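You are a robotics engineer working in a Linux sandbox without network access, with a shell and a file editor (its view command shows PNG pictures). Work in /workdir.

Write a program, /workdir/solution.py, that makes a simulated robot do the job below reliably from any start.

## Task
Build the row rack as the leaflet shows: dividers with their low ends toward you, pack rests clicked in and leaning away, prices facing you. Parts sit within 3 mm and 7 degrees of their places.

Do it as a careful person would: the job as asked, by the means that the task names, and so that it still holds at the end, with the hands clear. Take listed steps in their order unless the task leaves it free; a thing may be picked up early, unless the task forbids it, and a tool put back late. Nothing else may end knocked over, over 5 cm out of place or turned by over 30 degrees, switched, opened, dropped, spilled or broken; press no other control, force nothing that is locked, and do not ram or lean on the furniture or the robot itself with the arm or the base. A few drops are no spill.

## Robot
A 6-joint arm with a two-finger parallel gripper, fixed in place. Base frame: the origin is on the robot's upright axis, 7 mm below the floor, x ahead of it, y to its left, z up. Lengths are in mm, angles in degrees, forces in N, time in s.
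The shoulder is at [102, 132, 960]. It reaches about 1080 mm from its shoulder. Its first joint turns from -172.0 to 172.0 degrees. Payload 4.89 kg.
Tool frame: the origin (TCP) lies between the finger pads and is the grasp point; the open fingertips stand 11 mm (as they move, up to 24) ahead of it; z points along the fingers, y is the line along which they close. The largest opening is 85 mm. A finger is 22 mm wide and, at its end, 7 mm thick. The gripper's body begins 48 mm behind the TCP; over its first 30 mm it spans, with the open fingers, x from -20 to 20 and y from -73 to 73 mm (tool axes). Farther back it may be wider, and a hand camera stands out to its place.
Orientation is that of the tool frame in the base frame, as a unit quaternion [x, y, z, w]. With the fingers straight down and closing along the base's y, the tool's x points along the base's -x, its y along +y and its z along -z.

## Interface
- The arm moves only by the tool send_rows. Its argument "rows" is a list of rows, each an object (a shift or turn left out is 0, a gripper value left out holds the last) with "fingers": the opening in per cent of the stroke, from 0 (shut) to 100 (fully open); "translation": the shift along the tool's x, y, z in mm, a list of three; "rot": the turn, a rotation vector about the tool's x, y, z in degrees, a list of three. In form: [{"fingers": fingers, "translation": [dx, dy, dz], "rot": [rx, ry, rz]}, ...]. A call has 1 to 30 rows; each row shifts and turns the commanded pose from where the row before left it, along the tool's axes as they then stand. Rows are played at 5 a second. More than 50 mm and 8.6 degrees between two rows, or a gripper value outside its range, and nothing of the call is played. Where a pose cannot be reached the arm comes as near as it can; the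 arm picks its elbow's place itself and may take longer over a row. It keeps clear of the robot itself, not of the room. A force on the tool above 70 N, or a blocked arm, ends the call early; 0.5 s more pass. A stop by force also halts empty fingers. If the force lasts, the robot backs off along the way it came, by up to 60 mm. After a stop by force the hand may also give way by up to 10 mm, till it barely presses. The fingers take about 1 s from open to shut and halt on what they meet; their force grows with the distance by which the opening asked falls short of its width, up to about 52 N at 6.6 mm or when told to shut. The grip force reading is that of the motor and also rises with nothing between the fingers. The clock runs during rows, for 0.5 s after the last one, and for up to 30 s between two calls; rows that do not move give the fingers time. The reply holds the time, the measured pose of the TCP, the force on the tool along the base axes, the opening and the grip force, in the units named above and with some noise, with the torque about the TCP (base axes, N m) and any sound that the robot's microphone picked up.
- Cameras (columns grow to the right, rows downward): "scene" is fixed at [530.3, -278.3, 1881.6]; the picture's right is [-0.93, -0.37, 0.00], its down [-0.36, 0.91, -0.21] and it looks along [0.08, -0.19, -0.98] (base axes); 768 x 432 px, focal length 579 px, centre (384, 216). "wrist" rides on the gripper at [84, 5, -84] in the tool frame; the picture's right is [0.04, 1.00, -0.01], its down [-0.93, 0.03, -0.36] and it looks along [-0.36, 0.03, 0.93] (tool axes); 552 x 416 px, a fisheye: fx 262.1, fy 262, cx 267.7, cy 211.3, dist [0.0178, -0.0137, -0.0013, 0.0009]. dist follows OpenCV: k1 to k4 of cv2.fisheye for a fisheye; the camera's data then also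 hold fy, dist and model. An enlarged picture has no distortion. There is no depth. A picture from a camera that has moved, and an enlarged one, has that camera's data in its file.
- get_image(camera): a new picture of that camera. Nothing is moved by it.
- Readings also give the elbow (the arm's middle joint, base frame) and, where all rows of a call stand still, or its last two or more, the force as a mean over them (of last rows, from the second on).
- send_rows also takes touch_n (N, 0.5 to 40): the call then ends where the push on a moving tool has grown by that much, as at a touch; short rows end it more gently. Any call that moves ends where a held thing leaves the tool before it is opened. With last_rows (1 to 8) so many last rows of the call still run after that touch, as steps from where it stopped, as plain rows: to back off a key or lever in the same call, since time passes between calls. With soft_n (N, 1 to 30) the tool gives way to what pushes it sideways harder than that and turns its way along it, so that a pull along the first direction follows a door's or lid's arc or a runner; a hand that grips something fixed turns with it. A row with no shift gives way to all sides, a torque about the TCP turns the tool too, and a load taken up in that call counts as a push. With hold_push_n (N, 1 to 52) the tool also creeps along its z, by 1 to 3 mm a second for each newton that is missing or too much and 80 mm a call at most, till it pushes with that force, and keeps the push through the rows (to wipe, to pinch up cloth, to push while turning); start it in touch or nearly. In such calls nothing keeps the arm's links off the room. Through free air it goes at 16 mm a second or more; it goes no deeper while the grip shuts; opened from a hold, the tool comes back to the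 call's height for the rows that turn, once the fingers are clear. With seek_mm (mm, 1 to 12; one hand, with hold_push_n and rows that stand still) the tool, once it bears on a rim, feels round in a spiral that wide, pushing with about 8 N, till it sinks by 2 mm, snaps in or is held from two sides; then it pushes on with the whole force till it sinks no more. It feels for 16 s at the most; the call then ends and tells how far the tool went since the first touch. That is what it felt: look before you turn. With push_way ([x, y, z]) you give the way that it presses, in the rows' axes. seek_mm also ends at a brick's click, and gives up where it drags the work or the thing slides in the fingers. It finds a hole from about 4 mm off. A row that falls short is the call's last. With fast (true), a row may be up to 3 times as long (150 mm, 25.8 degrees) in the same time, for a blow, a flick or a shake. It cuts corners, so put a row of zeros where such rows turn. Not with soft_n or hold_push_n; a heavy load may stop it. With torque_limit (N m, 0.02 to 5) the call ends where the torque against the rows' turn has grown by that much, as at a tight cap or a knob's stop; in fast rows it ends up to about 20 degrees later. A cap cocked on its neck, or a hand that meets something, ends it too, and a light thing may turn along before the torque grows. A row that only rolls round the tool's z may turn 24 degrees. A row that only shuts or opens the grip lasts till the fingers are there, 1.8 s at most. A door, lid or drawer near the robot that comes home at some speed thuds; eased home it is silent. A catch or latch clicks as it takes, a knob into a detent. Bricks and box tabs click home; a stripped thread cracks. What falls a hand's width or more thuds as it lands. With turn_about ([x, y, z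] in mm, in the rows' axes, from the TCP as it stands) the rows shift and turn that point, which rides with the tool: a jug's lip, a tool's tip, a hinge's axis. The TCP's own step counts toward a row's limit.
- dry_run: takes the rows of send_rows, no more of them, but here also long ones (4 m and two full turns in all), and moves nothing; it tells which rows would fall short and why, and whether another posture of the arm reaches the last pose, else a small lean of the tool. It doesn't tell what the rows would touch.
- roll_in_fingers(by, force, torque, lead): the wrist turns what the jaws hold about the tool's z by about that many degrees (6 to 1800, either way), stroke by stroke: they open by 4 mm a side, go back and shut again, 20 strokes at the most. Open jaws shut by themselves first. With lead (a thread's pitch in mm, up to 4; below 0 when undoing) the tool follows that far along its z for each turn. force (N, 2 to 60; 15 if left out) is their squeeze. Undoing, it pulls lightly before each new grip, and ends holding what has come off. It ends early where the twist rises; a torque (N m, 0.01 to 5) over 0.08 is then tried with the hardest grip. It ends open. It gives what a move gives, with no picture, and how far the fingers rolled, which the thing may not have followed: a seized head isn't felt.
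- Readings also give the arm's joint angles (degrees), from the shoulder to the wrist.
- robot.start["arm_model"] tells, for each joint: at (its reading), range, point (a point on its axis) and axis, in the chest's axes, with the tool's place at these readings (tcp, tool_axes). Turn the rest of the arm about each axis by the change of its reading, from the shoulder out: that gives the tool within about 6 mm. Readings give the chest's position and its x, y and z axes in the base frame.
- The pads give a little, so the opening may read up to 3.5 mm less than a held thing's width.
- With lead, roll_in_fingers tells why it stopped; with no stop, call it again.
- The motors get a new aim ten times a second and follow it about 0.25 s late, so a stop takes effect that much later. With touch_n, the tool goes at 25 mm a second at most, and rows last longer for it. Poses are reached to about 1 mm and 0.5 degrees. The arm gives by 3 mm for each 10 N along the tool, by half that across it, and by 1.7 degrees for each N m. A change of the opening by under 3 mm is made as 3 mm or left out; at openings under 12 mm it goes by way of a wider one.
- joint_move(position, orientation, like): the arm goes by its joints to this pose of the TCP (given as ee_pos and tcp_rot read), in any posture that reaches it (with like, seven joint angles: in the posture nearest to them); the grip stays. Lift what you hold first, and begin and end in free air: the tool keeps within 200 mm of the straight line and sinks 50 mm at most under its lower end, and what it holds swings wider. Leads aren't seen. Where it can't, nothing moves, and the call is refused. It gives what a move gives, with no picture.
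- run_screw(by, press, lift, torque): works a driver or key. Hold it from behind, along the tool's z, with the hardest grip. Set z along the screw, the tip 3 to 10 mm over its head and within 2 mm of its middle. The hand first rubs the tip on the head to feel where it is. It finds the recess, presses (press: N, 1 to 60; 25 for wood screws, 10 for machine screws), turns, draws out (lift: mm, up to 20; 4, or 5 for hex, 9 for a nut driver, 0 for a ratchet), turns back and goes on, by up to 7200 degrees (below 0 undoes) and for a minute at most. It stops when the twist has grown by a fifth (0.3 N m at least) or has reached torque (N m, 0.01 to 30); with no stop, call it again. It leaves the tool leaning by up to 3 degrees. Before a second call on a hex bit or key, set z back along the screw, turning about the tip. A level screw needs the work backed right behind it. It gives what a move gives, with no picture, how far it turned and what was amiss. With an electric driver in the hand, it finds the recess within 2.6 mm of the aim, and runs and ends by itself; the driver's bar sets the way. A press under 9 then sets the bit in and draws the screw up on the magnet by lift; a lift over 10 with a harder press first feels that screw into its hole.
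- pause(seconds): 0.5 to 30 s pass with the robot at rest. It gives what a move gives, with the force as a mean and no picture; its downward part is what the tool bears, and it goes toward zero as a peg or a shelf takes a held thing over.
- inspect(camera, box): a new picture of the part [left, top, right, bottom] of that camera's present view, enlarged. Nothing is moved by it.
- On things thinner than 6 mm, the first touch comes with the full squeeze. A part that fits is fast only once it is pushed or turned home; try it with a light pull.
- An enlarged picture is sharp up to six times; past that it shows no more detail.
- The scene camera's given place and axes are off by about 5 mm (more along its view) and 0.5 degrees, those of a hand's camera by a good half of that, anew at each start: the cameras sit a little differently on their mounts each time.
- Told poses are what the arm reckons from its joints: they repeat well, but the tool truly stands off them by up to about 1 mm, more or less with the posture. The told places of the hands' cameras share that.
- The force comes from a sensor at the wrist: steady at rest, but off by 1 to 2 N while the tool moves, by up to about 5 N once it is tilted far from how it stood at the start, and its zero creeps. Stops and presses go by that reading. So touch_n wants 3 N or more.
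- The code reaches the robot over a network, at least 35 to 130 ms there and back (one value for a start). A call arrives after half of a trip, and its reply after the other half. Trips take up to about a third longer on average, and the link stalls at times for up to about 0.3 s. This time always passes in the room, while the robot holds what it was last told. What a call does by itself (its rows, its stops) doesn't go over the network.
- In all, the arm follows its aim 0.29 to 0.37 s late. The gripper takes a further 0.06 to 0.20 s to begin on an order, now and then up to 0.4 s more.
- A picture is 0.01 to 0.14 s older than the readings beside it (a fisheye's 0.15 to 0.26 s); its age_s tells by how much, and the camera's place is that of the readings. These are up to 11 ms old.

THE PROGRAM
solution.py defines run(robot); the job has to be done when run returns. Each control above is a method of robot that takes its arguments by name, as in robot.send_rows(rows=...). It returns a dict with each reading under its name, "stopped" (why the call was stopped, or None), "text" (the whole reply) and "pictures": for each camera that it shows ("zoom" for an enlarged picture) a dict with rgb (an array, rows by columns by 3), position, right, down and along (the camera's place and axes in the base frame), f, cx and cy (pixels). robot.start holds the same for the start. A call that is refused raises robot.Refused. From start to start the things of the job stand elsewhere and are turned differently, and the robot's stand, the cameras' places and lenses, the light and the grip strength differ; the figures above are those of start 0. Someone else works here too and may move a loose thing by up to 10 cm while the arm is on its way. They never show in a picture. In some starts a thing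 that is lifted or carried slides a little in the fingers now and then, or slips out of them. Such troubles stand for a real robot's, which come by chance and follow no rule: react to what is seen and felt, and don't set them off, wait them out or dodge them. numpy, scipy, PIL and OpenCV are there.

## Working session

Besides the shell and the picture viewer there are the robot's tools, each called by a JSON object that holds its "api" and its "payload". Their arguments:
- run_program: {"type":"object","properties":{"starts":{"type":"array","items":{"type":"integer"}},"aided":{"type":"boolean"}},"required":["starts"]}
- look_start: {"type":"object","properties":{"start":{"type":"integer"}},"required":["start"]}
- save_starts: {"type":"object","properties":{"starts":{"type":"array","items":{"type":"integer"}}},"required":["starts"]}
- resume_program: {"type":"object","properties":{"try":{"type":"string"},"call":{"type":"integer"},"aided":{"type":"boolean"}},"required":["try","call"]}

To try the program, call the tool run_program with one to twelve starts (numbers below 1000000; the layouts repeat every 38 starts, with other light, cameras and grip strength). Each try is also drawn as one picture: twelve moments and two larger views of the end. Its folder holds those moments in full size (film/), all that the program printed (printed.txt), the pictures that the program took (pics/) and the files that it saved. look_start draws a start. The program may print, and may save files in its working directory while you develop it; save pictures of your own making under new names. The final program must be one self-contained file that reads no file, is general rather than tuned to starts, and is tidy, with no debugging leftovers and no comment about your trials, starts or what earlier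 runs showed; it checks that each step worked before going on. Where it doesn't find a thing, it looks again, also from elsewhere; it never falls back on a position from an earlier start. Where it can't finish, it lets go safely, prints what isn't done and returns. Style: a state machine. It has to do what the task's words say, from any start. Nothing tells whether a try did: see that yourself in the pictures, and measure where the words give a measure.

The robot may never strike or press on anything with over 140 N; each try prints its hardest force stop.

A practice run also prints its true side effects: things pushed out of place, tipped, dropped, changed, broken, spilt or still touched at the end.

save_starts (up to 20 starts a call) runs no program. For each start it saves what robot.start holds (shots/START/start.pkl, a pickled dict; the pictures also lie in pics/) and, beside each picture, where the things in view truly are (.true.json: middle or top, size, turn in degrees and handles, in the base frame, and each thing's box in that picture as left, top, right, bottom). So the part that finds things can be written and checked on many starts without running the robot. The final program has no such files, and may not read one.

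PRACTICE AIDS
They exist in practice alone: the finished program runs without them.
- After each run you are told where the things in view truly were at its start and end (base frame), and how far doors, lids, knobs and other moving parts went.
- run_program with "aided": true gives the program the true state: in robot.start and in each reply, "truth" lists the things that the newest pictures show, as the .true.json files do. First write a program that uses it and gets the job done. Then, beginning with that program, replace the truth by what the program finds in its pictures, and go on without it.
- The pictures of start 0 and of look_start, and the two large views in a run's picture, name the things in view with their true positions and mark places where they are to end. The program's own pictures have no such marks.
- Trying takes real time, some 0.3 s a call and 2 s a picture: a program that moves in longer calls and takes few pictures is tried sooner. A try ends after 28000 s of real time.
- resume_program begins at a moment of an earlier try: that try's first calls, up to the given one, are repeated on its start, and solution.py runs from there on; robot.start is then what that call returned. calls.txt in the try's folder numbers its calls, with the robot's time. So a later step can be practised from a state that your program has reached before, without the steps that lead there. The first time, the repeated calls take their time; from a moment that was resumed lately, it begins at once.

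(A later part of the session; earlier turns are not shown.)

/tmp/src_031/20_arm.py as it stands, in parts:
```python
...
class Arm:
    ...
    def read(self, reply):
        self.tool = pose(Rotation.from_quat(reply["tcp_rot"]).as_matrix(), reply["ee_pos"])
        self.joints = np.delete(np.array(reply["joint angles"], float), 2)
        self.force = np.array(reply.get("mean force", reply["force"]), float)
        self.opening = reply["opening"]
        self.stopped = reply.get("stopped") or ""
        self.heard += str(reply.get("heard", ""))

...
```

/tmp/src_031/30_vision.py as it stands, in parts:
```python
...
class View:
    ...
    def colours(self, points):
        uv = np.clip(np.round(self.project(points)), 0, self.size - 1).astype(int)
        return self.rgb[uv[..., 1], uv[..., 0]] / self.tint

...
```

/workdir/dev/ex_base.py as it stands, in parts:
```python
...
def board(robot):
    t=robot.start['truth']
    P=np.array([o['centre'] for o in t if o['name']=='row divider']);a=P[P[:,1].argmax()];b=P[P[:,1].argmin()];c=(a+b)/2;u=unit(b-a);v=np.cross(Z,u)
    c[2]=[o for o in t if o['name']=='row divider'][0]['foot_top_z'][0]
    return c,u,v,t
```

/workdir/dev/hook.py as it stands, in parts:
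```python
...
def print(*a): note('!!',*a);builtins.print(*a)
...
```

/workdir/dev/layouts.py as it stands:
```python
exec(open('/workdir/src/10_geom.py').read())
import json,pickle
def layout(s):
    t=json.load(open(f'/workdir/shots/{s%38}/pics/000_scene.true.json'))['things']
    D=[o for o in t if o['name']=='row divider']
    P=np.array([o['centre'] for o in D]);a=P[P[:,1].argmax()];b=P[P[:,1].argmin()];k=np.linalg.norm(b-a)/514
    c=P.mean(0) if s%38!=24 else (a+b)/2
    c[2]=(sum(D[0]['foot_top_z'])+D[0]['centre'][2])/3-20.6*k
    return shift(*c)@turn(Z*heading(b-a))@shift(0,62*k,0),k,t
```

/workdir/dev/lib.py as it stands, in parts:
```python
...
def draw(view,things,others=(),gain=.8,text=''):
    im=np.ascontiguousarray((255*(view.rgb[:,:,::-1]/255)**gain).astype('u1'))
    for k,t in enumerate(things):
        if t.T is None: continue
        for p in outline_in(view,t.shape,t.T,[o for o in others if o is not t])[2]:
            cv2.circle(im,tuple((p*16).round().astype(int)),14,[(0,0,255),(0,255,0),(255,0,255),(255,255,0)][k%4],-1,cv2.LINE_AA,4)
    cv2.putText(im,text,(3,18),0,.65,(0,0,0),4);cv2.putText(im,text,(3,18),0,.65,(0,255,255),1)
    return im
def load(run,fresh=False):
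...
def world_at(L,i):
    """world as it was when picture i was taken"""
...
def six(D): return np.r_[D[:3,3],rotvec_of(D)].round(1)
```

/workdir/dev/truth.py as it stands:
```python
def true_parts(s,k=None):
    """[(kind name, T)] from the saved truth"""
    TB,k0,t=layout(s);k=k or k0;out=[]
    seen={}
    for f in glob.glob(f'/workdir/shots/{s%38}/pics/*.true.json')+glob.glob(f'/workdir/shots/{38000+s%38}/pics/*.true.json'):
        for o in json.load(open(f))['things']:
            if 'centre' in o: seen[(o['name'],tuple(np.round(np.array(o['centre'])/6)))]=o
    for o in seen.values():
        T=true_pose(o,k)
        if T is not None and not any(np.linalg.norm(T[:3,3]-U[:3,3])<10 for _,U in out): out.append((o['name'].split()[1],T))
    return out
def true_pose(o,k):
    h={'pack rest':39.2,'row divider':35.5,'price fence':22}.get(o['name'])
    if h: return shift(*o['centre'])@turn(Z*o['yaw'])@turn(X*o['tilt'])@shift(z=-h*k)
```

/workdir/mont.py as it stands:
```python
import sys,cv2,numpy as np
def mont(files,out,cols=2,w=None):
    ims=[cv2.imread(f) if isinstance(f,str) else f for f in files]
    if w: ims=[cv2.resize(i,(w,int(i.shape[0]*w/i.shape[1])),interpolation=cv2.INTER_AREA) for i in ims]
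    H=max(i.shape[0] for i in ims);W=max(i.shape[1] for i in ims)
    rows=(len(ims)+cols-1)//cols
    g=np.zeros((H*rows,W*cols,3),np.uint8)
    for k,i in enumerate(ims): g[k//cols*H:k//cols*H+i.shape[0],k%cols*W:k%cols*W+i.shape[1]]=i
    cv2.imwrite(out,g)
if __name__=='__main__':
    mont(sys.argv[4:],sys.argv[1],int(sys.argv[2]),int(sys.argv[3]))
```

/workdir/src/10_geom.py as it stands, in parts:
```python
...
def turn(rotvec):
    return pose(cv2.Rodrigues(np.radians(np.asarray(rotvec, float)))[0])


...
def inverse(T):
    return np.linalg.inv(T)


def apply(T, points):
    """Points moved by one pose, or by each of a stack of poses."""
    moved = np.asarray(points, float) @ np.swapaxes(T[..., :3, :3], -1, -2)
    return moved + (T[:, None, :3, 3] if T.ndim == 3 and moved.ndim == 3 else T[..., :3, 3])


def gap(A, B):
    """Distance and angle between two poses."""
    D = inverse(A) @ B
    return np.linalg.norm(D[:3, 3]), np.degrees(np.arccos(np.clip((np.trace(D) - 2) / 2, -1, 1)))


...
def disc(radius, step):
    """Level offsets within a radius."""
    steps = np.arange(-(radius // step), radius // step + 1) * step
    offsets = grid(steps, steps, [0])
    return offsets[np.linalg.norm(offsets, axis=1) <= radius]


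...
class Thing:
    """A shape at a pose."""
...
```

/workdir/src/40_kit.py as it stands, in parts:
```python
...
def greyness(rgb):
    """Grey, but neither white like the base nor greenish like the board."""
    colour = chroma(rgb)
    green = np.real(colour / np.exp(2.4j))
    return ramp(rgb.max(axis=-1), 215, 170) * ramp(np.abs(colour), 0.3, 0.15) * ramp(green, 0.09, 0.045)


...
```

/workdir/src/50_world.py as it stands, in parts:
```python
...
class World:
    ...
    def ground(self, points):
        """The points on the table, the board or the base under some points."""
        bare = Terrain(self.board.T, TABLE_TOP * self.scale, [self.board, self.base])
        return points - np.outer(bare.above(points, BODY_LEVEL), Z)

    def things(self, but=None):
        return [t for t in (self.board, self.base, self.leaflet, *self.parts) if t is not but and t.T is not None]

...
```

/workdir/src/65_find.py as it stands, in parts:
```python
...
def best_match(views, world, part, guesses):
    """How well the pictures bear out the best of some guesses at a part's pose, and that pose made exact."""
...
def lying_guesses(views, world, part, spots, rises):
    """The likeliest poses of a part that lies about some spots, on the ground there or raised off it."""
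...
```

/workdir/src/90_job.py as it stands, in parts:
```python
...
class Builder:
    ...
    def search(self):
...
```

```bash
cd /workdir && cat src/30_vision.py; cat dev/t_search2.py; sed -n '/def kit_parts/,/^$/p' src/*.py
```

```text
# --------------------------------------------------------------------------- pictures

BINS = 8          # edge directions that the coarse search tells apart
BORDER = 120      # cells of padding round an evidence map
GRADES = 500      # whole numbers to a unit of tone, in the blurred copies that are kept of a picture
UNSEEN = 0.3      # evidence granted to an edge that no picture shows


def camera_pose(picture):
    axes = np.column_stack([picture["right"], picture["down"], picture["along"]])
    return pose(Rotation.from_matrix(axes).as_matrix(), picture["position"])


def sample(image, uv):
    """The image's values at a table of sub-pixel places."""
    uv = uv.astype(np.float32)
    return cv2.remap(image, uv[..., 0], uv[..., 1], cv2.INTER_LINEAR, borderMode=cv2.BORDER_REPLICATE)


class View:
    """A picture without distortion, its camera, and what of the robot stands in its way."""

    def __init__(self, picture, mount, tint, arm):
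        self.rgb, self.blurred = np.asarray(picture["rgb"], np.uint8), {}
        self.size = np.array(self.rgb.shape[1::-1])
        self.f, self.centre = picture["f"], np.array([picture["cx"], picture["cy"]]) - 0.5
        self.told, self.mount, self.tint = camera_pose(picture), mount, tint
        self.in_front = [Thing(arm.hand(arm.opening).shape, arm.tool)]
        self.spheres = arm.kinematics.spheres(arm.joints[None])[0]

    @property
    def tone(self):
        return np.sqrt(self.rgb.astype(np.float32) + 4)

    @property
    def camera(self):
        return self.told @ twist(self.mount)

    @property
    def eye(self):
        return self.camera[:3, 3]

    def project(self, points, camera=None):
        seen = apply(inverse(self.camera if camera is None else camera), points)
        return self.f * seen[..., :2] / np.maximum(seen[..., 2:], 1) + self.centre

    def rays(self, uv):
        return np.insert((uv - self.centre) / self.f, 2, 1, axis=-1) @ self.camera[:3, :3].T

    def magnification(self, point):
        """Pixels to a millimetre at a point."""
        return self.f / max(apply(inverse(self.camera), point)[2], 0.5 * np.linalg.norm(point - self.eye))

    def shows(self, points, others=()):
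        """Which points lie in the picture with neither the robot nor other things before them."""
        uv, eye = self.project(points), self.eye
        shown = np.all((uv > 3) & (uv < self.size - 4), axis=-1)
        points = points[shown]
        along = unit(points - eye) @ (self.spheres - eye).T
        beside = dot(self.spheres - eye, self.spheres - eye) - along ** 2
        clear = ~np.any((along > 0) & (beside < LINK_RADIUS ** 2), axis=-1)
        for thing in self.in_front:
            clear &= ~thing.hides(eye, points, grow=1.0)
        for thing in others:
            clear &= ~thing.hides(eye, points)
        shown[shown] = clear
        return shown

    def colours(self, points):
        uv = np.clip(np.round(self.project(points)), 0, self.size - 1).astype(int)
        return self.rgb[uv[..., 1], uv[..., 0]] / self.tint

    def evidence(self, likeness, cell):
        """Coarse maps (0 to 255) of the edges in each direction, and last of a likeness, in cells of some pixels."""
        def shrink(image):
            image = cv2.GaussianBlur(image, (0, 0), max(0.45 * cell, 0.6))
            size = tuple(np.ceil(self.size / cell).astype(int).tolist())
            return cv2.warpAffine(image, np.eye(2, 3) / cell, size, borderMode=cv2.BORDER_REPLICATE)

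        tone = shrink(self.tone)
        gx, gy = (cv2.Sobel(tone, cv2.CV_32F, *order) / 4 for order in ((1, 0), (0, 1)))
        xx, xy, yy = dot(gx, gx), dot(gx, gy), dot(gy, gy)
        strength = np.sqrt(np.hypot(xx - yy, 2 * xy))
        strength = np.maximum(strength - 0.75 * cv2.GaussianBlur(strength, (0, 0), 1.5), 0)
        strength = strength / (strength + 0.45)
        direction = np.arctan2(2 * xy, xx - yy) / 2
        maps = [strength * np.cos(direction - np.pi * b / BINS) ** 8 for b in range(BINS)]
        maps = [np.maximum(m, 0.7 * cv2.dilate(m, None)) for m in maps] + [likeness(shrink(self.rgb) / self.tint)]
        maps = np.pad(maps, ((0, 0), (BORDER, BORDER), (BORDER, BORDER)), constant_values=UNSEEN)
        return (255 * maps).astype(np.uint8)

    def edges_near(self, uv, normals, reach, darkening):
        """Offsets (pixels) and strengths of the best edges along the normals; some have to darken that way."""
        step = max(1, round(reach / 12))
        if step not in self.blurred:
            self.blurred[step] = np.int16(GRADES * cv2.GaussianBlur(self.tone, (0, 0), 0.8 * step))
        tone = self.blurred[step]
        offsets = np.arange(-int(reach / step) - 2, int(reach / step) + 3) * step
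        line = uv[:, None] + normals[:, None] * offsets[:, None]
        profile = sum(sample(tone, line + aside * normals[:, None, ::-1] * (1, -1)) for aside in (-2.5, 0, 2.5))
        slope = (profile[:, 2:] - profile[:, :-2]) / (3 * GRADES)
        strength = np.linalg.norm(slope, axis=2)
        left, mid, right = strength[:, :-2], strength[:, 1:-1], strength[:, 2:]
        peak = (mid >= left) & (mid >= right) & ~(darkening[:, None] & (slope[:, 1:-1].sum(axis=2) > 0))
        best = (peak * np.sqrt(mid) * np.exp(-(offsets[2:-2] / reach) ** 2)).argmax(axis=1)
        left, mid, right, peak = (a[np.arange(len(best)), best] for a in (left, mid, right, peak))
        between = np.clip(0.5 * (left - right) / np.minimum(left - 2 * mid + right, -1e-6), -1, 1)
        return offsets[2:-2][best] + step * between, mid * peak


class Eyes:
    """Takes enlarged pictures of places, and keeps how each camera is found to sit and to tint what it sees."""

    def __init__(self, robot, arm):
        self.robot, self.arm = robot, arm
        self.lenses = robot.start["pictures"]
        self.mounts = {"wrist": np.zeros(6), "scene": np.zeros(6)}
        self.tints = {"wrist": np.ones(3), "scene": np.ones(3)}

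    @property
    def scene_camera(self):
        return camera_pose(self.lenses["scene"]) @ twist(self.mounts["scene"])

    def pixels(self, camera, points):
        """Where points fall in a camera's whole picture, and that picture's size."""
        lens = self.lenses[camera]
        seen = apply(inverse(self.scene_camera if camera == "scene" else self.arm.tool @ self.arm.camera), points)
        angle = np.minimum(np.arctan2(np.linalg.norm(seen[..., :2], axis=-1), seen[..., 2]), 0.9)
        radius = np.tan(angle) if camera == "scene" else angle
        uv = lens["f"] * unit(seen[..., :2]) * radius[..., None] + (lens["cx"], lens["cy"])
        return uv, np.array(np.shape(lens["rgb"])[1::-1])

    def view(self, camera, picture):
        return View(picture, self.mounts[camera], self.tints[camera], self.arm)

    def whole_scene(self):
        return self.view("scene", self.robot.get_image(camera="scene")["pictures"]["scene"])

    def zoom(self, camera, points, margin=10.0):
        """An enlarged picture that holds the points with some millimetres around them."""
        around = np.reshape(points, (-1, 1, 3)) + margin * np.vstack([np.eye(3), -np.eye(3)])
        uv, size = self.pixels(camera, around.reshape(-1, 3))
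        low, high = np.clip(uv.min(axis=0), 0, size), np.clip(uv.max(axis=0), 0, size)
        widest = size if camera == "scene" else np.full(2, 0.9 * size.min())
        half = widest / 2 * np.clip(((high - low) / widest).max(), 0.17, 1)
        centre = np.clip((low + high) / 2, half, size - half)
        box = np.round([*(centre - half), *(centre + half)]).astype(int).tolist()
        return self.view(camera, self.robot.inspect(camera=camera, box=box)["pictures"]["zoom"])


# --------------------------------------------------------------------------- matching shapes to pictures

def outline_in(view, shape, T, others, camera=None):
    """The edge points of a shape that a view shows: their numbers, weights, pixels and outward normals."""
    weights = shape.salience(apply(inverse(T), view.eye))
    points = apply(T, shape.points)
    chosen = np.flatnonzero(weights)
    chosen = chosen[view.shows(points[chosen], others)]
    uv, along, out = (view.project(points[chosen] + d[chosen] @ T[:3, :3].T, camera)
                      for d in (0 * points, shape.tangents, (shape.side_a + shape.side_b) * (1, 1, 0)))
    normals = unit(along - uv)[:, ::-1] * (1, -1)
    return chosen, weights[chosen], uv, normals * np.where(dot(normals, out - uv) < 0, -1, 1)[:, None]


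def fit(views, shape, model, sigma, reaches, others=(), white=False):
    """Fits unknowns x with the spreads sigma to the edges seen; model(x) gives the shape's and the cameras' poses.

    Edges are looked for within each of the reaches (mm) in turn. A white shape's top outshines what borders it.
    """
    sigma = np.asarray(sigma, float)
    x = np.zeros(len(sigma))
    for reach in reaches:
        T, cameras = model(x)
        matches = []
        for i, view in enumerate(views):
            chosen, weights, uv, normals = outline_in(view, shape, T, others, cameras[i])
            if len(chosen):
                zoom = view.magnification(apply(T, shape.points[chosen].mean(axis=0)))
                offsets, strength = view.edges_near(uv, normals, max(2.5, reach * zoom), shape.on_top[chosen] & white)
                weights = np.where(shape.on_top[chosen], 1.0, 0.2) if white else weights
                matches.append((i, shape.points[chosen], uv + normals * offsets[:, None], normals / max(zoom, 2.0),
                                weights * ramp(strength, 0.1, 0.5)))
        if not matches:
            break

        def misses(values):
            placed, seen_from = model(values)
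            return np.concatenate([dot(views[j].project(apply(placed, points), seen_from[j]) - found, across)
                                   for j, points, found, across, _ in matches])

        trust = np.concatenate([match[-1] for match in matches])
        miss = misses(x)
        slopes = np.column_stack([(misses(x + 1e-3 * axis) - miss) / 1e-3 for axis in np.eye(len(x))])
        for _ in range(4):
            weighted = slopes.T * (2 * trust / (1 + (miss / (0.7 * reach)) ** 2) ** 2)
            step = np.linalg.solve(weighted @ slopes + np.diag(sigma ** -2), weighted @ miss + x / sigma ** 2)
            x, miss = x - step, miss - slopes @ step
    return x


def refine(views, shape, T, sigma, reaches, others=(), white=False):
    """The pose near T that fits the pictures; sigma is the freedom along and about the shape's own axes."""
    cameras = [view.camera for view in views]

    def model(x):
        return T @ shift(*shape.middle) @ twist(x) @ shift(*-shape.middle), cameras

    return model(fit(views, shape, model, sigma, reaches, others, white))[0]


def support(views, shape, T, others=(), white=False, slack=0.7):
    """The share of a shape's visible edges that the pictures bear out to within some slack (mm)."""
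    found, expected = 0.0, 5.0
    for view in views:
        chosen, weights, uv, normals = outline_in(view, shape, T, others)
        if len(chosen):
            pixels = max(1.0, slack * view.magnification(apply(T, shape.points[chosen].mean(axis=0))))
            offsets, strength = view.edges_near(uv, normals, 3 * pixels, shape.on_top[chosen] & white)
            found += weights @ (ramp(np.abs(offsets), 1.6 * pixels, 0.8 * pixels) * ramp(strength, 0.15, 0.45))
            expected += weights.sum()
    return found / expected


def clearest(views, point, count):
    """The views that show a point's surroundings largest."""
    around = point + grid((-20, 20), (-20, 20), [0])
    worth = [view.shows(around).mean() * view.magnification(point) for view in views]
    return [views[i] for i in np.argsort(worth)[::-1][:count] if worth[i] > 0]


def resemblance(views, likeness, points, others=()):
    """The mean likeness with which the pictures show each of some points."""
    total, count = np.zeros(len(points)), np.full(len(points), 0.3)
    for view in views:
        shown = view.shows(points, others)
        total += shown * likeness(view.colours(points))
        count += shown
    return total / count


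def search(views, shape, likeness, poses, offsets, cell, others=(), keep=6, count=72):
    """Tries each pose at each offset against coarse edge and colour maps; gives the best that differ."""
    poses = np.asarray(poses)
    middles = apply(poses, shape.middle)
    middle = middles.mean(axis=0)
    inner = shape.points[np.linspace(0, len(shape.points) - 1, count // 3).astype(int)]
    inner = apply(poses, 0.6 * inner + 0.4 * shape.points.mean(axis=0))
    batches = np.array_split(np.arange(len(poses)), len(poses) // 64 + 1)
    counted = np.full((len(poses), len(offsets)), count / 3, np.float32)
    total = 255 * UNSEEN * counted
    for view in views:
        uv = view.project(middle + offsets)
        inside = np.flatnonzero(np.all((uv > 0) & (uv < view.size), axis=1))
        if not len(inside):
            continue
        focus = middle + offsets[inside].mean(axis=0)
        pixels = max(cell * view.magnification(focus), 0.8)
        maps = view.evidence(likeness, pixels)
        stride = np.array([1, maps.shape[2]])
        tiles = np.round((middle + offsets[inside] - focus) / min(0.18 * np.linalg.norm(focus - view.eye), 100 * cell))
        groups = [inside[np.all(tiles == tile, axis=1)] for tile in np.unique(tiles, axis=0)]
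        for members, batch in itertools.product(groups, batches):
            here = offsets[members].mean(axis=0)
            salience = shape.salience(apply(inverse(poses[batch]), view.eye - here)[:, None]).cumsum(axis=1)
            chosen = np.array([np.searchsorted(row, (np.arange(count) + 0.5) / count * row[-1]) for row in salience])
            probes = np.concatenate([apply(poses[batch], shape.points[chosen]), inner[batch]], axis=1) + here
            at = view.project(probes)
            along = view.project(apply(poses[batch], (shape.points + shape.tangents)[chosen]) + here) - at[:, :count]
            layer = np.full(at.shape[:2], BINS)
            layer[:, :count] = np.round(np.arctan2(along[..., 0], -along[..., 1]) * BINS / np.pi) % BINS
            cells = layer * maps[0].size + np.round(at / pixels + BORDER).astype(int) @ stride
            moves = view.project(middles[batch, None] + offsets[members]) - view.project(middles[batch, None] + here)
            moves = np.round(moves / pixels).astype(int) @ stride
            for i, shown in enumerate(view.shows(probes, others)):
                total[batch[i], members] += maps.take(cells[i, shown, None] + moves[i], mode="clip").sum(0, np.uint16)
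                counted[batch[i], members] += shown.sum()
    scores, best = total / counted / 255, []
    while len(best) < keep and scores.max() > 0:
        i, j = np.unravel_index(scores.argmax(), scores.shape)
        best.append((float(scores[i, j]), shift(*offsets[j]) @ poses[i]))
        turned = np.abs(poses[:, :3, :3] - poses[i, :3, :3]).max(axis=(1, 2))
        scores[np.ix_(turned < 0.3, np.linalg.norm(offsets - offsets[j], axis=1) < 4 * cell)] = 0
    return best
exec(open('/workdir/dev/lib.py').read())
ims=[]
for a in sys.argv[1:]:
    run,i=a.split(':');i=int(i);L=load(run);w,p=world_at(L,i);p.T=None;t0=time.time()
    rel=[Relief(L['view'](j),triangulate(w,*[L['view'](j+k) for k in range(3)])) for j in (i,i+3,i+6)]
    spot=w.ground(np.mean([onto_level(r.view,r.view.size[None]/2,w.board.T[2,3]) for r in rel],axis=0))[0]
    c=candidates(w,p,rel,spot+disc(170,3));B=inverse(w.board.T)
    print(a,p.kind.name,'spot',apply(B,spot).round(),[(apply(B@T,p.shape.middle).round(),round(best_match([r.view for r in rel],w,p,[T]).score,2)) for T in c],'%.0fs'%(time.time()-t0),flush=True)
    ims+=[draw(r.view,[Thing(p.shape,T) for T in c],w.things()) for r in rel]
mont(ims,'/tmp/m.png',3)
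def kit_parts(world, arm, colours):
    """The parts, with the places where each may sit, in the order of the leaflet's steps."""
    def homes(holes, yaw):
        return [Place(world.base, (*at, -SLOT_DEPTH), turn(Z * yaw), SLOT_DEPTH) for at in holes]
```

```bash
cd /workdir && cat src/60_survey.py src/66_clutter.py; sed -n '/def kit_parts/,/^def /p' src/*.py; cat dev/lib.py
```

```text
# --------------------------------------------------------------------------- the base, the board and the cameras

LEVEL = (6, 6, 3, 0.05, 0.05, 2)   # freedom of a thing that lies flat
WRIST_PLAY, SCENE_PLAY = (3, 3, 5, 0.4, 0.4, 0.4), (5, 5, 10, 0.5, 0.5, 0.5)
OPEN_PADS = Shape([[(across * x, side * (STROKE / 2 + y), z) for across in (-1, 1) for y in (0, 6.75)
                    for x, z in ((9.25, 10), (10.75, 1.25), (10.75, -26.5))] for side in (-1, 1)], spacing=2.0)


def onto_level(view, uv, height):
    rays = view.rays(uv)
    return view.eye + rays * ((height - view.eye[2]) / rays[..., 2:])


def spot_base(view, builder):
    """The pose of the base, a white oblong with slots, in a scene picture, as if its scale were 1; or None."""
    shape = base_shape(1.0)
    length, width = np.ptp(shape.corners, axis=0)[:2]
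    grey = cv2.morphologyEx(view.rgb.min(axis=2), cv2.MORPH_CLOSE, np.ones((5, 5)))
    grey = cv2.morphologyEx(grey, cv2.MORPH_OPEN, cv2.getStructuringElement(cv2.MORPH_ELLIPSE, (15, 15)))
    guesses = []
    for level in range(70, 250, 15):
        for contour in cv2.findContours(np.uint8(grey > level), cv2.RETR_LIST, cv2.CHAIN_APPROX_SIMPLE)[0]:
            if not 2000 < cv2.contourArea(contour) < 40000:
                continue
            flat = np.float32((onto_level(view, contour[:, 0], view.eye[2] - 1000) - view.eye)[:, :2])
            centre, sides, angle = cv2.minAreaRect(flat)
            oblong = abs(min(sides) / max(sides) * length / width - 1) < 0.15
            if oblong and cv2.contourArea(flat) > 0.85 * sides[0] * sides[1]:
                T = shift(*view.eye + np.array([*centre, -1000]) * length / max(sides))
                T = T @ turn(Z * (angle if sides[0] > sides[1] else angle + 90))
                guesses.append(T if T[:3, 1] @ (T[:3, 3] - builder) > 0 else T @ turn(Z * 180))
    fits = [refine([view], shape, T, (30, 30, 30, 0.1, 0.1, 3), (6, 4, 3, 2), white=True) for T in guesses]
    scores = [support([view], shape, T, white=True) for T in fits]
    return fits[np.argmax(scores)] if fits and max(scores) > 0.45 else None


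def sight_base(view, shape, near, radius):
    """The base's edge points (at scale 1) and their pixels, from a fit to this view alone; None without a match."""
    guesses = [shift(*farther * (near[:3, 3] - view.eye)) @ near @ turn(Z * yaw)
               for farther in np.linspace(-1, 1, 21) * radius / 350 for yaw in (-1.5, 0, 1.5)]
    fits = [refine([view], shape, T, (9, 9, 9, 2, 2, 2), (6, 4, 3, 2, 1.5, 1, 0.7), white=True)
            for _, T in search([view], shape, brightness, guesses, disc(radius, 2.5), 2.5, keep=5, count=180)]
    scores = [support([view], shape, T, white=True) for T in fits]
    if max(scores) < 0.73:
        return None
    chosen, _, uv, _ = outline_in(view, shape, fits[np.argmax(scores)], ())
    return view, shape.points[chosen] / shape.scale, uv


def sight_pads(view):
    """The edge points of the open fingers' pads and their pixels in a wrist picture; None without a match."""
    tool, view.in_front, view.spheres = view.in_front[0].T, [], np.zeros((0, 3))
    fits = [refine([view], OPEN_PADS, tool @ shift(*off), (3, 3, 3, 0.01, 0.01, 0.01), (3, 2, 1.5, 1, 0.7, 0.5))
            for off in grid((-4, 0, 4), [0], range(-9, 10, 3))]
    scores = [support([view], OPEN_PADS, T, slack=0.3) for T in fits]
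    if max(scores) < 0.68:
        return None
    chosen, _, uv, _ = outline_in(view, OPEN_PADS, fits[np.argmax(scores)], ())
    return view, apply(tool, OPEN_PADS.points[chosen]), uv


def calibrate(eyes, sightings, pads, base):
    """Fits the base's pose and scale together with the way both cameras sit."""
    wrist, scene = eyes.mounts["wrist"], eyes.mounts["scene"]
    base, sigma = levelled(base), np.array((50, 50, 50, 2, 2, 5, 0.04, *WRIST_PLAY, *SCENE_PLAY))

    def misses(x):
        rows = [x / sigma]
        placed = [(view, apply(base @ twist(x), points * (1 + x[6])), uv) for view, points, uv in filter(None, sightings)]
        for view, points, uv in (*placed, *filter(None, pads)):
            camera = view.told @ twist(x[7:13] if view.mount is wrist else x[13:])
            rows.append(0.4 * (view.project(points, camera) - uv).ravel() / view.magnification(points.mean(axis=0)))
        return np.concatenate(rows)

    best = least_squares(misses, np.zeros(len(sigma)), x_scale=sigma).x
    if misses(best).std() > 0.25:
        raise Trouble("the pictures of the base do not agree")
    wrist[:], scene[:] = best[7:13], best[13:]
    return base @ twist(best), 1 + best[6]


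def place_board(world, views):
    """Finds the board round about the base, which need not lie square or flat on it."""
    board = world.board
    guesses = [board.T @ shift(z=z) @ turn(Z * yaw) for z in (0, -4, -8, -12, -16) for yaw in range(-6, 7)]
    fits = [refine(views, board.shape, T, LEVEL, (4, 3, 2, 1.5, 1), [world.base])
            for _, T in search(views, board.shape, anything, guesses, disc(24, 3), 3, [world.base], 2, 180)]
    board.T = max(fits, key=lambda T: support(views, board.shape, T, [world.base]))


def from_above(world, point, distance, yaw, lean=0):
    """A tool pose with the wrist camera about that far from a point, on the builder's side of the fingers."""
    return pose(world.board.T[:3, :3], point) @ turn(Z * yaw) @ frame(-Y, -Z) @ turn(-Y * lean) @ shift(z=85 - distance)


def survey(mover, eyes, first_yaw):
    """Finds the base and the board, and calibrates the cameras on the base."""
    base = spot_base(eyes.whole_scene(), mover.kinematics.origin)
    if base is None:
        raise Trouble("the base is not to be seen")
    world = mover.world = World(base, 1.0)
    views = [eyes.zoom("scene", world.base.corners)]
    sightings, pads = [sight_base(views[0], world.base.shape, base, 10)], []
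    for yaw, lean, distance in ((0, 18, 320), (80, 0, 280), (-10, 36, 260), (-90, 18, 280)):
        doubt = 20 if any(sightings[1:]) else 55
        mover.look_at(world.base.middle, distance, like=from_above(world, world.base.middle, distance, first_yaw + yaw, lean))
        views.append(eyes.zoom("wrist", world.base.corners, doubt))
        sightings = [sighting or sight_base(view, world.base.shape, world.base.T, doubt)
                     for sighting, view in itertools.zip_longest(sightings, views)]
        pads.append(sight_pads(eyes.zoom("wrist", apply(mover.arm.tool, OPEN_PADS.corners), 6)))
        world = mover.world = World(*calibrate(eyes, sightings, pads, world.base.T))
    if not sightings[0] or sightings.count(None) > 1:
        raise Trouble("too few pictures show the base")
    white = apply(world.base.T, grid(range(-140, 141, 7), range(-35, 51, 7), [0]))
    for tint in eyes.tints.values():
        rgb = np.vstack([view.colours(white[view.shows(white)]) for view in views if view.tint is tint])
        rgb = rgb[rgb.max(axis=1) <= max(245, np.percentile(rgb.max(axis=1), 30))]
        tint *= np.median(rgb / rgb.mean(axis=1, keepdims=True).clip(1), axis=0)
    place_board(world, views)
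    return world, views


def neighbours(points, among, radius):
    return KDTree(among).query_ball_point(points, radius, return_length=True)


def triangulate(world, first, *others):
    """Points over the table, at the heights at which a picture's detail agrees with pictures from a little apart."""
    def blur(image, sigma):
        return cv2.GaussianBlur(image, (0, 0), sigma)

    heights = world.on_board(0, 0, TABLE_TOP)[2, 3] + np.arange(-12, 180, 3)
    detail, *beside = (blur(view.tone, 1.0) - blur(view.tone, 3.0) for view in (first, *others))
    square, size = np.float32(first.centre + block(0, 0, 100, 100, [0])[:, :2]), tuple(first.size.tolist())
    best, least, rival, below = np.full((4, *size[::-1]), np.inf, np.float32)
    recent = collections.deque()
    for height in heights:
        cost = 0
        for view, image in zip(others, beside):
            warp = cv2.getPerspectiveTransform(np.float32(view.project(onto_level(first, square, height))), square)
            cost += cv2.transform(np.square(cv2.warpPerspective(image, warp, size) - detail), np.ones((1, 3)))
        cost = blur(cost, 2)
        recent.append(cost)
        if len(recent) > 6:   # the best height's rival is the best of those that are six steps or more off it
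            below = np.minimum(below, recent.popleft())
        rival = np.where(cost < least, below, np.where(height - best > 17, np.minimum(rival, cost), rival))
        best[cost < least], least = height, np.minimum(least, cost)
    sure = (least < 0.4 * blur(dot(detail, detail), 2)) & (rival > 2.2 * least + 0.008)
    slope = cv2.morphologyEx(blur(first.tone, 1.0), cv2.MORPH_GRADIENT, np.ones((3, 3))).sum(axis=2)
    sure &= slope > 0.7 * cv2.dilate(slope, np.ones((17, 17)))   # only the edge itself that made the match
    points = onto_level(first, np.argwhere(sure)[:, ::-1], best[sure, None])
    return points[first.shows(points) & (neighbours(points, points, 7) > 9)]


def unexplained(world, points):
    """The points that stand proud of all known things."""
    return points[Terrain(world.board.T, TABLE_TOP * world.scale, world.things()).above(points, BODY_LEVEL) > 7]


def clutter_in(world, reliefs):
    """Points on unknown things: those that reliefs agree on, or that only few show against the bare table, or near by."""
    reliefs = [Relief(view, unexplained(world, points)) for view, points in reliefs]
    points = np.vstack([some for _, some in reliefs])
    agreeing = sum(neighbours(points, some, 9) > 2 for _, some in reliefs)
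    showing = sum(view.shows(points) for view, _ in reliefs)
    bare = np.concatenate([view.shows(5 * some - 4 * view.eye, world.things()) for view, some in reliefs])
    real = (agreeing > 1 + (showing > 6)) | (bare & (showing < 3))
    for _ in range(3):
        real = neighbours(points, points[real], 18) > 0
    return points[real]
def kit_parts(world, arm, colours):
    """The parts, with the places where each may sit, in the order of the leaflet's steps."""
    def homes(holes, yaw):
        return [Place(world.base, (*at, -SLOT_DEPTH), turn(Z * yaw), SLOT_DEPTH) for at in holes]

    rest, divider, fence = (kind(world.scale, arm) for kind in (rest_kind, divider_kind, fence_kind))
    sockets, slots = homes(SOCKETS, 0), homes(DIVIDER_SLOTS, 90)
    return [*(Part(rest, blackness, sockets) for _ in sockets), *(Part(divider, greyness, slots) for _ in slots),
            *(Part(fence, hue_likeness(colour), [home]) for colour, home in zip(colours, homes(FENCE_SLOTS, 0)))]


def stopovers(world, kind):
import pickle,json,os,sys,glob,time
sys.path.insert(0,'/workdir')
for _f in sorted(glob.glob('/workdir/src/*.py')): exec(compile(open(_f).read(),_f,'exec'))
exec(open('/workdir/dev/layouts.py').read().split('\n',1)[1])
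from mont import mont
np.set_printoptions(suppress=True,precision=2,linewidth=170)
class FakeRobot:
    def __init__(s,st): s.start=st
def start_of(s): return pickle.load(open(f'/workdir/shots/{s}/start.pkl','rb'))
def draw(view,things,others=(),gain=.8,text=''):
    im=np.ascontiguousarray((255*(view.rgb[:,:,::-1]/255)**gain).astype('u1'))
    for k,t in enumerate(things):
        if t.T is None: continue
        for p in outline_in(view,t.shape,t.T,[o for o in others if o is not t])[2]:
            cv2.circle(im,tuple((p*16).round().astype(int)),14,[(0,0,255),(0,255,0),(255,0,255),(255,255,0)][k%4],-1,cv2.LINE_AA,4)
    cv2.putText(im,text,(3,18),0,.65,(0,0,0),4);cv2.putText(im,text,(3,18),0,.65,(0,255,255),1)
    return im
def load(run,fresh=False):
    d=glob.glob(f'/workdir/runs/{run}*')[0];s=int(d.split('start')[1]);L=pickle.load(open(d+'/log.pkl','rb'))
    st=L.get('start') or start_of(s);arm=Arm(FakeRobot(st));eyes=Eyes(arm.robot,arm)
    if not fresh and 'mounts' in L:
        for k in eyes.mounts: eyes.mounts[k][:]=L['mounts'][k]
    def view(i):
        e=L['log'][i];p=dict(e['picture']);p['rgb']=cv2.imdecode(np.fromfile(d+'/pics.bin','u1',p['rgb'][1],offset=p['rgb'][0]) if isinstance(p['rgb'],tuple) else p['rgb'],1)
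        arm.tool,arm.opening,arm.joints=e['tool'],e['opening'],e['joints'];arm.aim=arm.tool
        v=eyes.view('scene' if np.linalg.norm(p['position']-e['tool'][:3,3])>200 else 'wrist',p);v.tag=e['tag'];v.index=i;return v
    L['view']=view;L['tagged']=lambda *t:[view(i) for i,e in enumerate(L['log']) if e['tag'] in t];L['eyes']=eyes;L['arm']=arm;L['s']=s
    if 'tints' in L and not fresh:
        for k in eyes.tints: eyes.tints[k][:]=L['tints'][k]
    elif 'base' in L and not fresh:
        white=apply(L['base'],grid(range(-140, 141, 7), range(-35, 51, 7), [0]))
        for tint in eyes.tints.values():
            rgb=np.vstack([v.colours(white[v.shows(white)]) for v in L['tagged']('survey')[1:] if v.tint is tint]);rgb = rgb[rgb.max(axis=1) <= max(245, np.percentile(rgb.max(axis=1), 30))]
            tint*=np.median(rgb/rgb.mean(axis=1,keepdims=True).clip(1),axis=0)
    return L
exec(open('/workdir/dev/truth.py').read())
def world_at(L,i):
    """world as it was when picture i was taken"""
    e=L['log'][i];w=World(e['world'][0],L['scale']);w.board.T=e['world'][1];w.leaflet=Thing(leaflet_shape(420,L['leaflet'][1]),L['leaflet'][0]);w.clutter=L['clutter']
    w.parts=kit_parts(w,L['arm'],L['colours'])
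    for p,T in zip(w.parts,e['world'][2]): p.T=T
    if len(e['world'])>3:
        w.clutter=e['world'][3]
        for p,h in zip(w.parts,e['world'][4]): p.home=None if h is None else p.homes[h]
    return w,(w.parts[e['part']] if e['part'] is not None else None)
def six(D): return np.r_[D[:3,3],rotvec_of(D)].round(1)
```

```bash
cd /workdir && cat > dev/t_009.py <<'EOF'
exec(open('/workdir/dev/lib.py').read())
L=load('038_start114009');w,p=world_at(L,137);p.T=None
V=[L['view'](i) for i in (134,135,136)];W=[L['view'](i) for i in (137,140,143)]
B=inverse(w.board.T)
spot=np.array([780,-520,771.]);print(apply(B,spot))
old=p.likeness;p.likeness=anything
g=lying_guesses(V,w,p,spot+disc(30,3),[0,3,6])
m=best_match(V,w,p,g);print(m.score,six(B@m.T))
p.likeness=old
print('wide',best_match(W,w,p,[m.T]).score)
inner=apply(m.T,0.6*p.shape.points+0.4*p.shape.points.mean(axis=0))
for v in V+W: print(np.median(v.colours(inner),axis=0), greyness(v.colours(inner)).mean())
for lk in (old,anything):
    print(search(W,p.shape,lk,[m.T],disc(6,3),3,w.things(p),1)[0][0])
    p.likeness=lk
    offs=w.ground(spot+disc(170,3))
    lying = [turn(Z * yaw) @ T for yaw in range(0, 360, 8) for T in p.kind.lying]
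    for s,T in search(W,p.shape,lk,lying,offs,3,w.things(p),12): print(round(s,3),six(B@T),np.round(gap(T,m.T)))
mont([draw(v,[Thing(p.shape,m.T)],w.things()) for v in V+W],'/tmp/m.png',3)
pickle.dump(m.T,open('/tmp/T009.pkl','wb'))
EOF
python dev/t_009.py
```

```text
[-47.01  25.38   0.81]
0.7586385477403009 [-82.   16.6   2.6  63.7  80.5  77.5]
wide 0.712770401728916
[170.73 172.42 185.45] 0.7025656609698464
[203.23 203.36 216.04] 0.15147925736545742
[172.28 173.44 188.32] 0.5748892896701921
[217.15 218.57 235.16] 0.37063087821753615
[201.68 203.36 219.86] 0.0550763796676157
[196.01 196.76 212.21] 0.2090741731683522
0.42358288168907166
0.557 [ -90.8   -7.3    1.8  -24.  -114.2  114.2] [ 25. 178.]
0.541 [-140.   -11.2    1.8   87.4   25.3   25.3] [64. 71.]
0.526 [ 53.9  94.4 -15.5  61.9  79.7  79.7] [158.   2.]
0.523 [-105.7   -8.6    1.8  -24.  -114.2  114.2] [ 35. 178.]
0.516 [-122.5  -11.4    1.8   87.4   25.3   25.3] [49. 71.]
0.515 [123.7 107.4 -15.5 -64.1 -76.8  76.8] [226. 178.]
0.511 [  49.6  191.6  -24.8  -24.  -114.2  114.2] [221. 178.]
0.507 [ 24.3 204.  -24.8  82.2 -43.4 -43.4] [217. 159.]
0.5 [ 27.1 173.9 -24.8 -78.2 -53.1  53. ] [193. 178.]
0.499 [-165.5   13.6    1.8   70.    68.    68.1] [84. 15.]
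0.498 [-120.7   68.5    1.9   90.     0.2    0.3] [ 65. 103.]
0.488 [113.9 103.5 -15.5 -71.9 -65.1  65.1] [215. 178.]
0.46807488799095154
0.521 [-100.7   -2.4    1.8  -16.4 -118.9  118.9] [ 27. 178.]
0.511 [  49.6  191.6  -24.8  -24.  -114.2  114.2] [221. 178.]
0.491 [-165.5   13.6    1.8   70.    68.    68.1] [84. 15.]
0.484 [-134.9  -14.4    1.8   87.4   25.3   25.3] [61. 71.]
0.475 [ 15.4 189.  -24.8  87.4  25.3  25.3] [200.  71.]
0.474 [ 24.3 204.  -24.8  82.2 -43.4 -43.4] [217. 159.]
0.471 [ -90.5   -8.7    1.8  -16.4 -118.9  118.9] [ 27. 178.]
0.471 [ 27.1 176.3 -24.8 -75.2 -59.1  59.1] [195. 178.]
0.467 [-164.8   -8.     1.8   70.    68.    68.1] [86. 15.]
0.462 [-118.    -9.     1.8   88.5   19.    19.1] [44. 79.]
0.459 [-171.1  -18.2    1.8  -68.5   70.5  -70.5] [ 96. 180.]
0.458 [-150.6   -7.6    1.8  -72.1   64.6  -64.6] [ 73. 180.]
```

View /tmp/m.png

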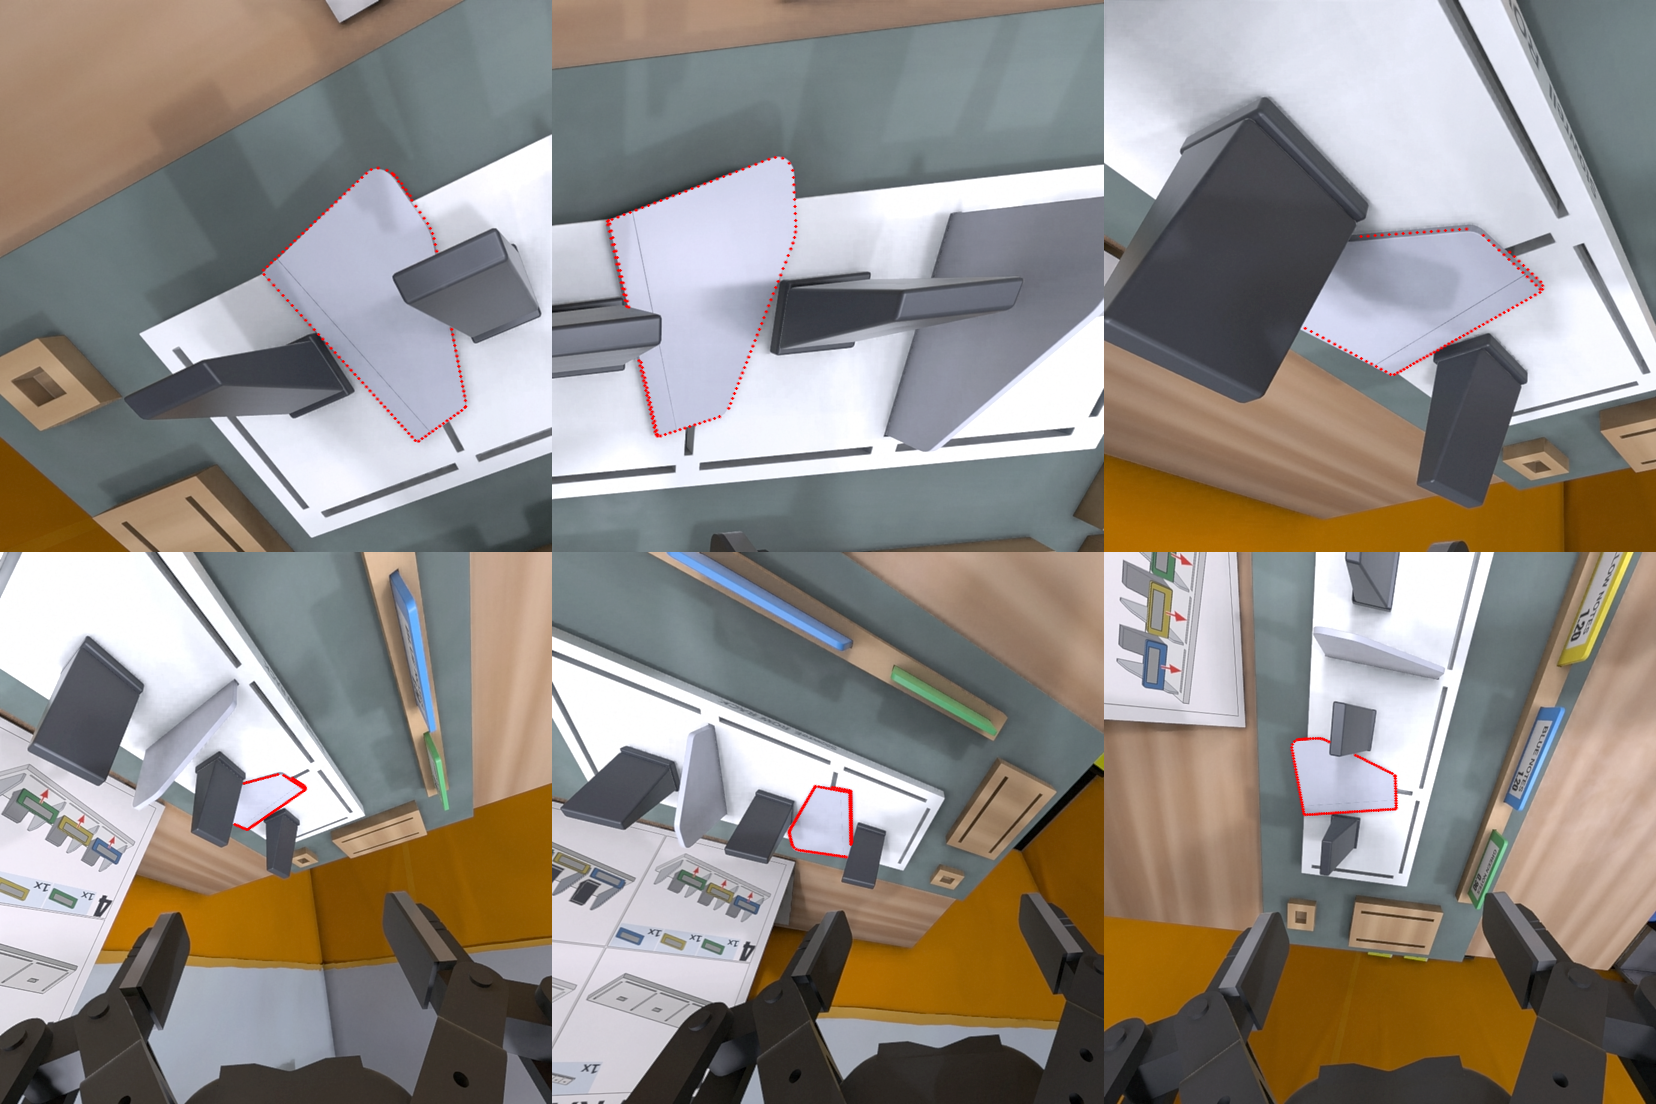

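```bash
cd /workdir && ls runs | tr '\n' ' ' | cut -c1-3000; echo; cat dev/hook.py; cat dev/cases.py; df -h . | tail -1
```

```text
016_start42 022_start38002 022_start38007 022_start38009 022_start38011 022_start38012 022_start38017 022_start38023 022_start38030 023_start38000 023_start38002 023_start38009 023_start38011 023_start38019 023_start38023 023_start38030 023_start38035 024_start38000 024_start42 025_start38000 025_start42 028_start38002 028_start38008 028_start38009 028_start38010 028_start38011 028_start38012 028_start38013 028_start38014 028_start38015 028_start38018 028_start38019 028_start38021 029_start38008 029_start38010 029_start38011 029_start38013 029_start38015 029_start38016 029_start38017 029_start38019 029_start38020 029_start38022 029_start38023 029_start38025 030_start38026 030_start38027 030_start38028 030_start38029 030_start38030 030_start38031 030_start38032 030_start38033 030_start38034 030_start38035 030_start38036 030_start38037 031_start38010 031_start38032 032_start76000 032_start76003 032_start76007 032_start76009 032_start76016 032_start76020 032_start76023 032_start76027 032_start76028 032_start76035 032_start76036 032_start76037 033_start76000 033_start76003 033_start76007 033_start76009 033_start76016 033_start76020 033_start76023 033_start76027 033_start76028 033_start76035 033_start76036 033_start76037 034_start76000 035_start76000 037_start76000 037_start76003 037_start76007 037_start76009 037_start76016 037_start76020 037_start76023 037_start76027 037_start76036 037_start76037 038_start114001 038_start114002 038_start114004 038_start114005 038_start114007 038_start114009 038_start114011 038_start114018 038_start114019 038_start114021 038_start114030 038_start114036 



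import pickle,time,builtins,traceback
np.set_printoptions(suppress=True,precision=2,linewidth=170)
PICS=open('pics.bin','wb');LOG=[];TAG=[''];B=[None];NOW=[0];TRACE=open('trace.txt','w');SNAP=[];T0=time.time()
def note(*a): builtins.print('%6.1f'%NOW[0],*a,file=TRACE,flush=True)
def print(*a): note('!!',*a);builtins.print(*a)
def six(D): return np.r_[D[:3,3],rotvec_of(D)].round(1)
def brd(T): return six(inverse(B[0].mover.world.board.T)@T)
_vi=View.__init__
def _logged(self,picture,mount,tint,arm):
    _vi(self,picture,mount,tint,arm);self.index=len(LOG)
    p=dict(picture);png=cv2.imencode('.png',np.asarray(picture['rgb']))[1];p['rgb']=(PICS.tell(),len(png));PICS.write(png.tobytes());PICS.flush();m=B[0].mover;w=m.world
    LOG.append(dict(tag=TAG[0],picture=p,tool=arm.tool,opening=arm.opening,joints=arm.joints,load=m.load and m.load.T,
        world=w and (w.base.T,w.board.T,[q.T for q in w.parts],w.clutter,[q.homes.index(q.home) if q.home else None for q in w.parts]),part=w.parts.index(B[0].part) if w and B[0].part in w.parts else None))
View.__init__=_logged
def wrap(name,after):
    f=globals()[name]
    def g(*a,**k):
        pre=after(*a,**k);next(pre)
        r=f(*a,**k)
        try: pre.send(r)
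        except StopIteration: pass
        except Exception: note('HOOK Error',traceback.format_exc())
        return r
    globals()[name]=g
def _w(name): return lambda f: wrap(name,f)
@_w('best_match')
def _(views,world,part,guesses):
    s,T,_=yield
    if TAG[0]!='stock' or 1: note('  match %.2f'%s,[v.index for v in views][:4],None if T is None else brd(T),'vs guess',None if T is None else six(inverse(guesses[0])@T))
@_w('turn_by_price')
def _(v,w,p):
    r=yield
    note('  price',p.price_seen)
@_w('read_leaflet')
def _(*a):
    r=yield
    B[0].colours=r;note('  hues',np.angle(r,deg=True))
LAST=[0]
@_w('support')
def _(*a,**k):
    r=yield
    LAST.append(r)
@_w('track_host')
def _(views,mover,host,radius):
    T=host.T;r=yield
    note('  host',r,[v.index for v in views],np.array(LAST[-3:]),six(inverse(T)@host.T))
@_w('still_there')
def _(view,*a):
    r=yield
    note('  still',r,view.index,'%.2f'%LAST[-1])
@_w('fit_load')
def _(view,mover,*a):
    s,T,_=yield
    note('  load %.2f'%s,view.index,'in tool',np.r_[T[:3,3]-mover.load.T[:3,3],rotvec_of(T@inverse(mover.load.T))].round(1))
@_w('plan_drag')
def _(arm,world,part,c):
    t=time.time();r=yield
    note('  drag',None if r is None else (len(r),brd(r[0])[:3],brd(r[-1])[:3],six(r[-1]@inverse(r[0]))[5]),'%.1fs'%(time.time()-t))
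@_w('plan_hop')
def _(arm,world,part):
    t=time.time();c,tool,g,pl=yield
    if pl: note('  plan %.0f grip'%c,g,'w %.0f cost %.0f tilt %.0f ->'%(part.kind.widths[g],part.kind.costs[g],angle_between(tool[:3,2],-Z)),'home' if pl in part.homes else 'stop',pl.local[:3,3].round(),'tilt %.0f'%angle_between((pl.T@part.kind.grips[g])[:3,2],-Z),'%.1fs'%(time.time()-t))
@_w('lower')
def _(mover,place):
    REF[0]=place.T@inverse(mover.load.T);r=yield
    note('  lower',r,six(inverse(place.T)@mover.arm.tool@mover.load.T))
@_w('take')
def _(mover,part,tool,grip):
    REF[0]=tool;r=yield
    note('  took',six(mover.load.T@part.kind.grips[grip]))
@_w('click_in')
def _(*a):
    r=yield
    note('  click',r)
REF=[None];CALLS=[0]
class Spy:
    def __init__(s,r): s.r=r;s.start=r.start;s.Refused=r.Refused
    def __getattr__(s,n):
        def f(**k):
            if n=='send_rows': k=tamper(k)
            r=getattr(s.r,n)(**k);NOW[0]=r.get('t',NOW[0]);CALLS[0]+=1
            if n=='send_rows' and (REF[0] is not None or (TAG[0] in('drag','slide') and len(k)>1) or r.get('stopped') or r.get('heard')):
                d=(np.array(r['ee_pos'])-REF[0][:3,3])@B[0].world.board.T[:3,:3] if REF[0] is not None else ''
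                note('     #%d'%CALLS[0],len(k['rows']),{a:b for a,b in k.items() if a not in('rows','push_way')} or '',np.round(d,1) if len(d) else '','F',np.round(r.get('mean force',r['force']),1),'o',r['opening'],(r.get('stopped') or '')[:42],r.get('heard') or '')
            if n=='dry_run' and 'fall short' in r['text']: note('     dry',r['text'][:200].replace('\n',' '))
            return r
        return f
def tamper(k): return k
_travel=Mover.travel
def _t(self,*a,**k): REF[0]=None;return _travel(self,*a,**k)
Mover.travel=_t
for _s in State:
    _n=_s.name.lower()
    if hasattr(Builder,_n):
        def _m(self,f=getattr(Builder,_n),n=_n):
            TAG[0]=n;note(n.upper(),self.world.parts.index(self.part) if self.part else '','real %.0f'%(time.time()-T0));r=f(self)
            if n=='judge' and self.hop and self.hop.place and self.part.T is not None and gap(self.hop.place.T,self.part.T)[0]<30: note('  off place',six(inverse(self.hop.place.T)@self.part.T))
            return r
        setattr(Builder,_n,_m)
def run(robot):
    b=B[0]=Builder(Spy(robot))
    try: b.run()
    except Exception: note(traceback.format_exc());raise
    finally:
        w=b.mover.world;out=dict(log=LOG,start=robot.start,mounts=b.eyes.mounts,tints=b.eyes.tints,colours=getattr(b,'colours',None))
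        if w: out.update(base=w.base.T,board=w.board.T,scale=w.scale,clutter=w.clutter,leaflet=(w.leaflet.T,w.leaflet.shape.scale))
        import resource;note('peak MB',resource.getrusage(0).ru_maxrss//1024,'cpu',time.process_time())
        pickle.dump(out,open('log.pkl','wb'))
exec(open('/workdir/dev/lib.py').read())
ims=[]
for a in sys.argv[1:]:
    run,i=a.split(':');i=int(i);L=load(run);w,p=world_at(L,i);k=w.parts.index(p);w=world_at(L,i+3)[0];p=w.parts[k];t=w.terrain();B=inverse(w.board.T)
    print(a,p.kind.name,'centre',apply(B@p.T,p.kind.centre).round(),'normal',(B@p.T)[:3,1])
    ims.append(cv2.resize(draw(L['view'](i),[p],gain=.7,text=a),(330,330)))
    h=t.levels[0];c=t.cells(apply(t.into,p.middle));h=np.pad(h,100,mode='edge')[c[0]:c[0]+200,c[1]:c[1]+200]
    ims.append(cv2.resize(cv2.applyColorMap(np.clip((h.T[::-1]+30)*4,0,255).astype('u1'),cv2.COLORMAP_TURBO),(330,330),interpolation=0))
mont(ims,'/tmp/m.png',4)
/dev/vda        252G   11G   71G  14% /
```

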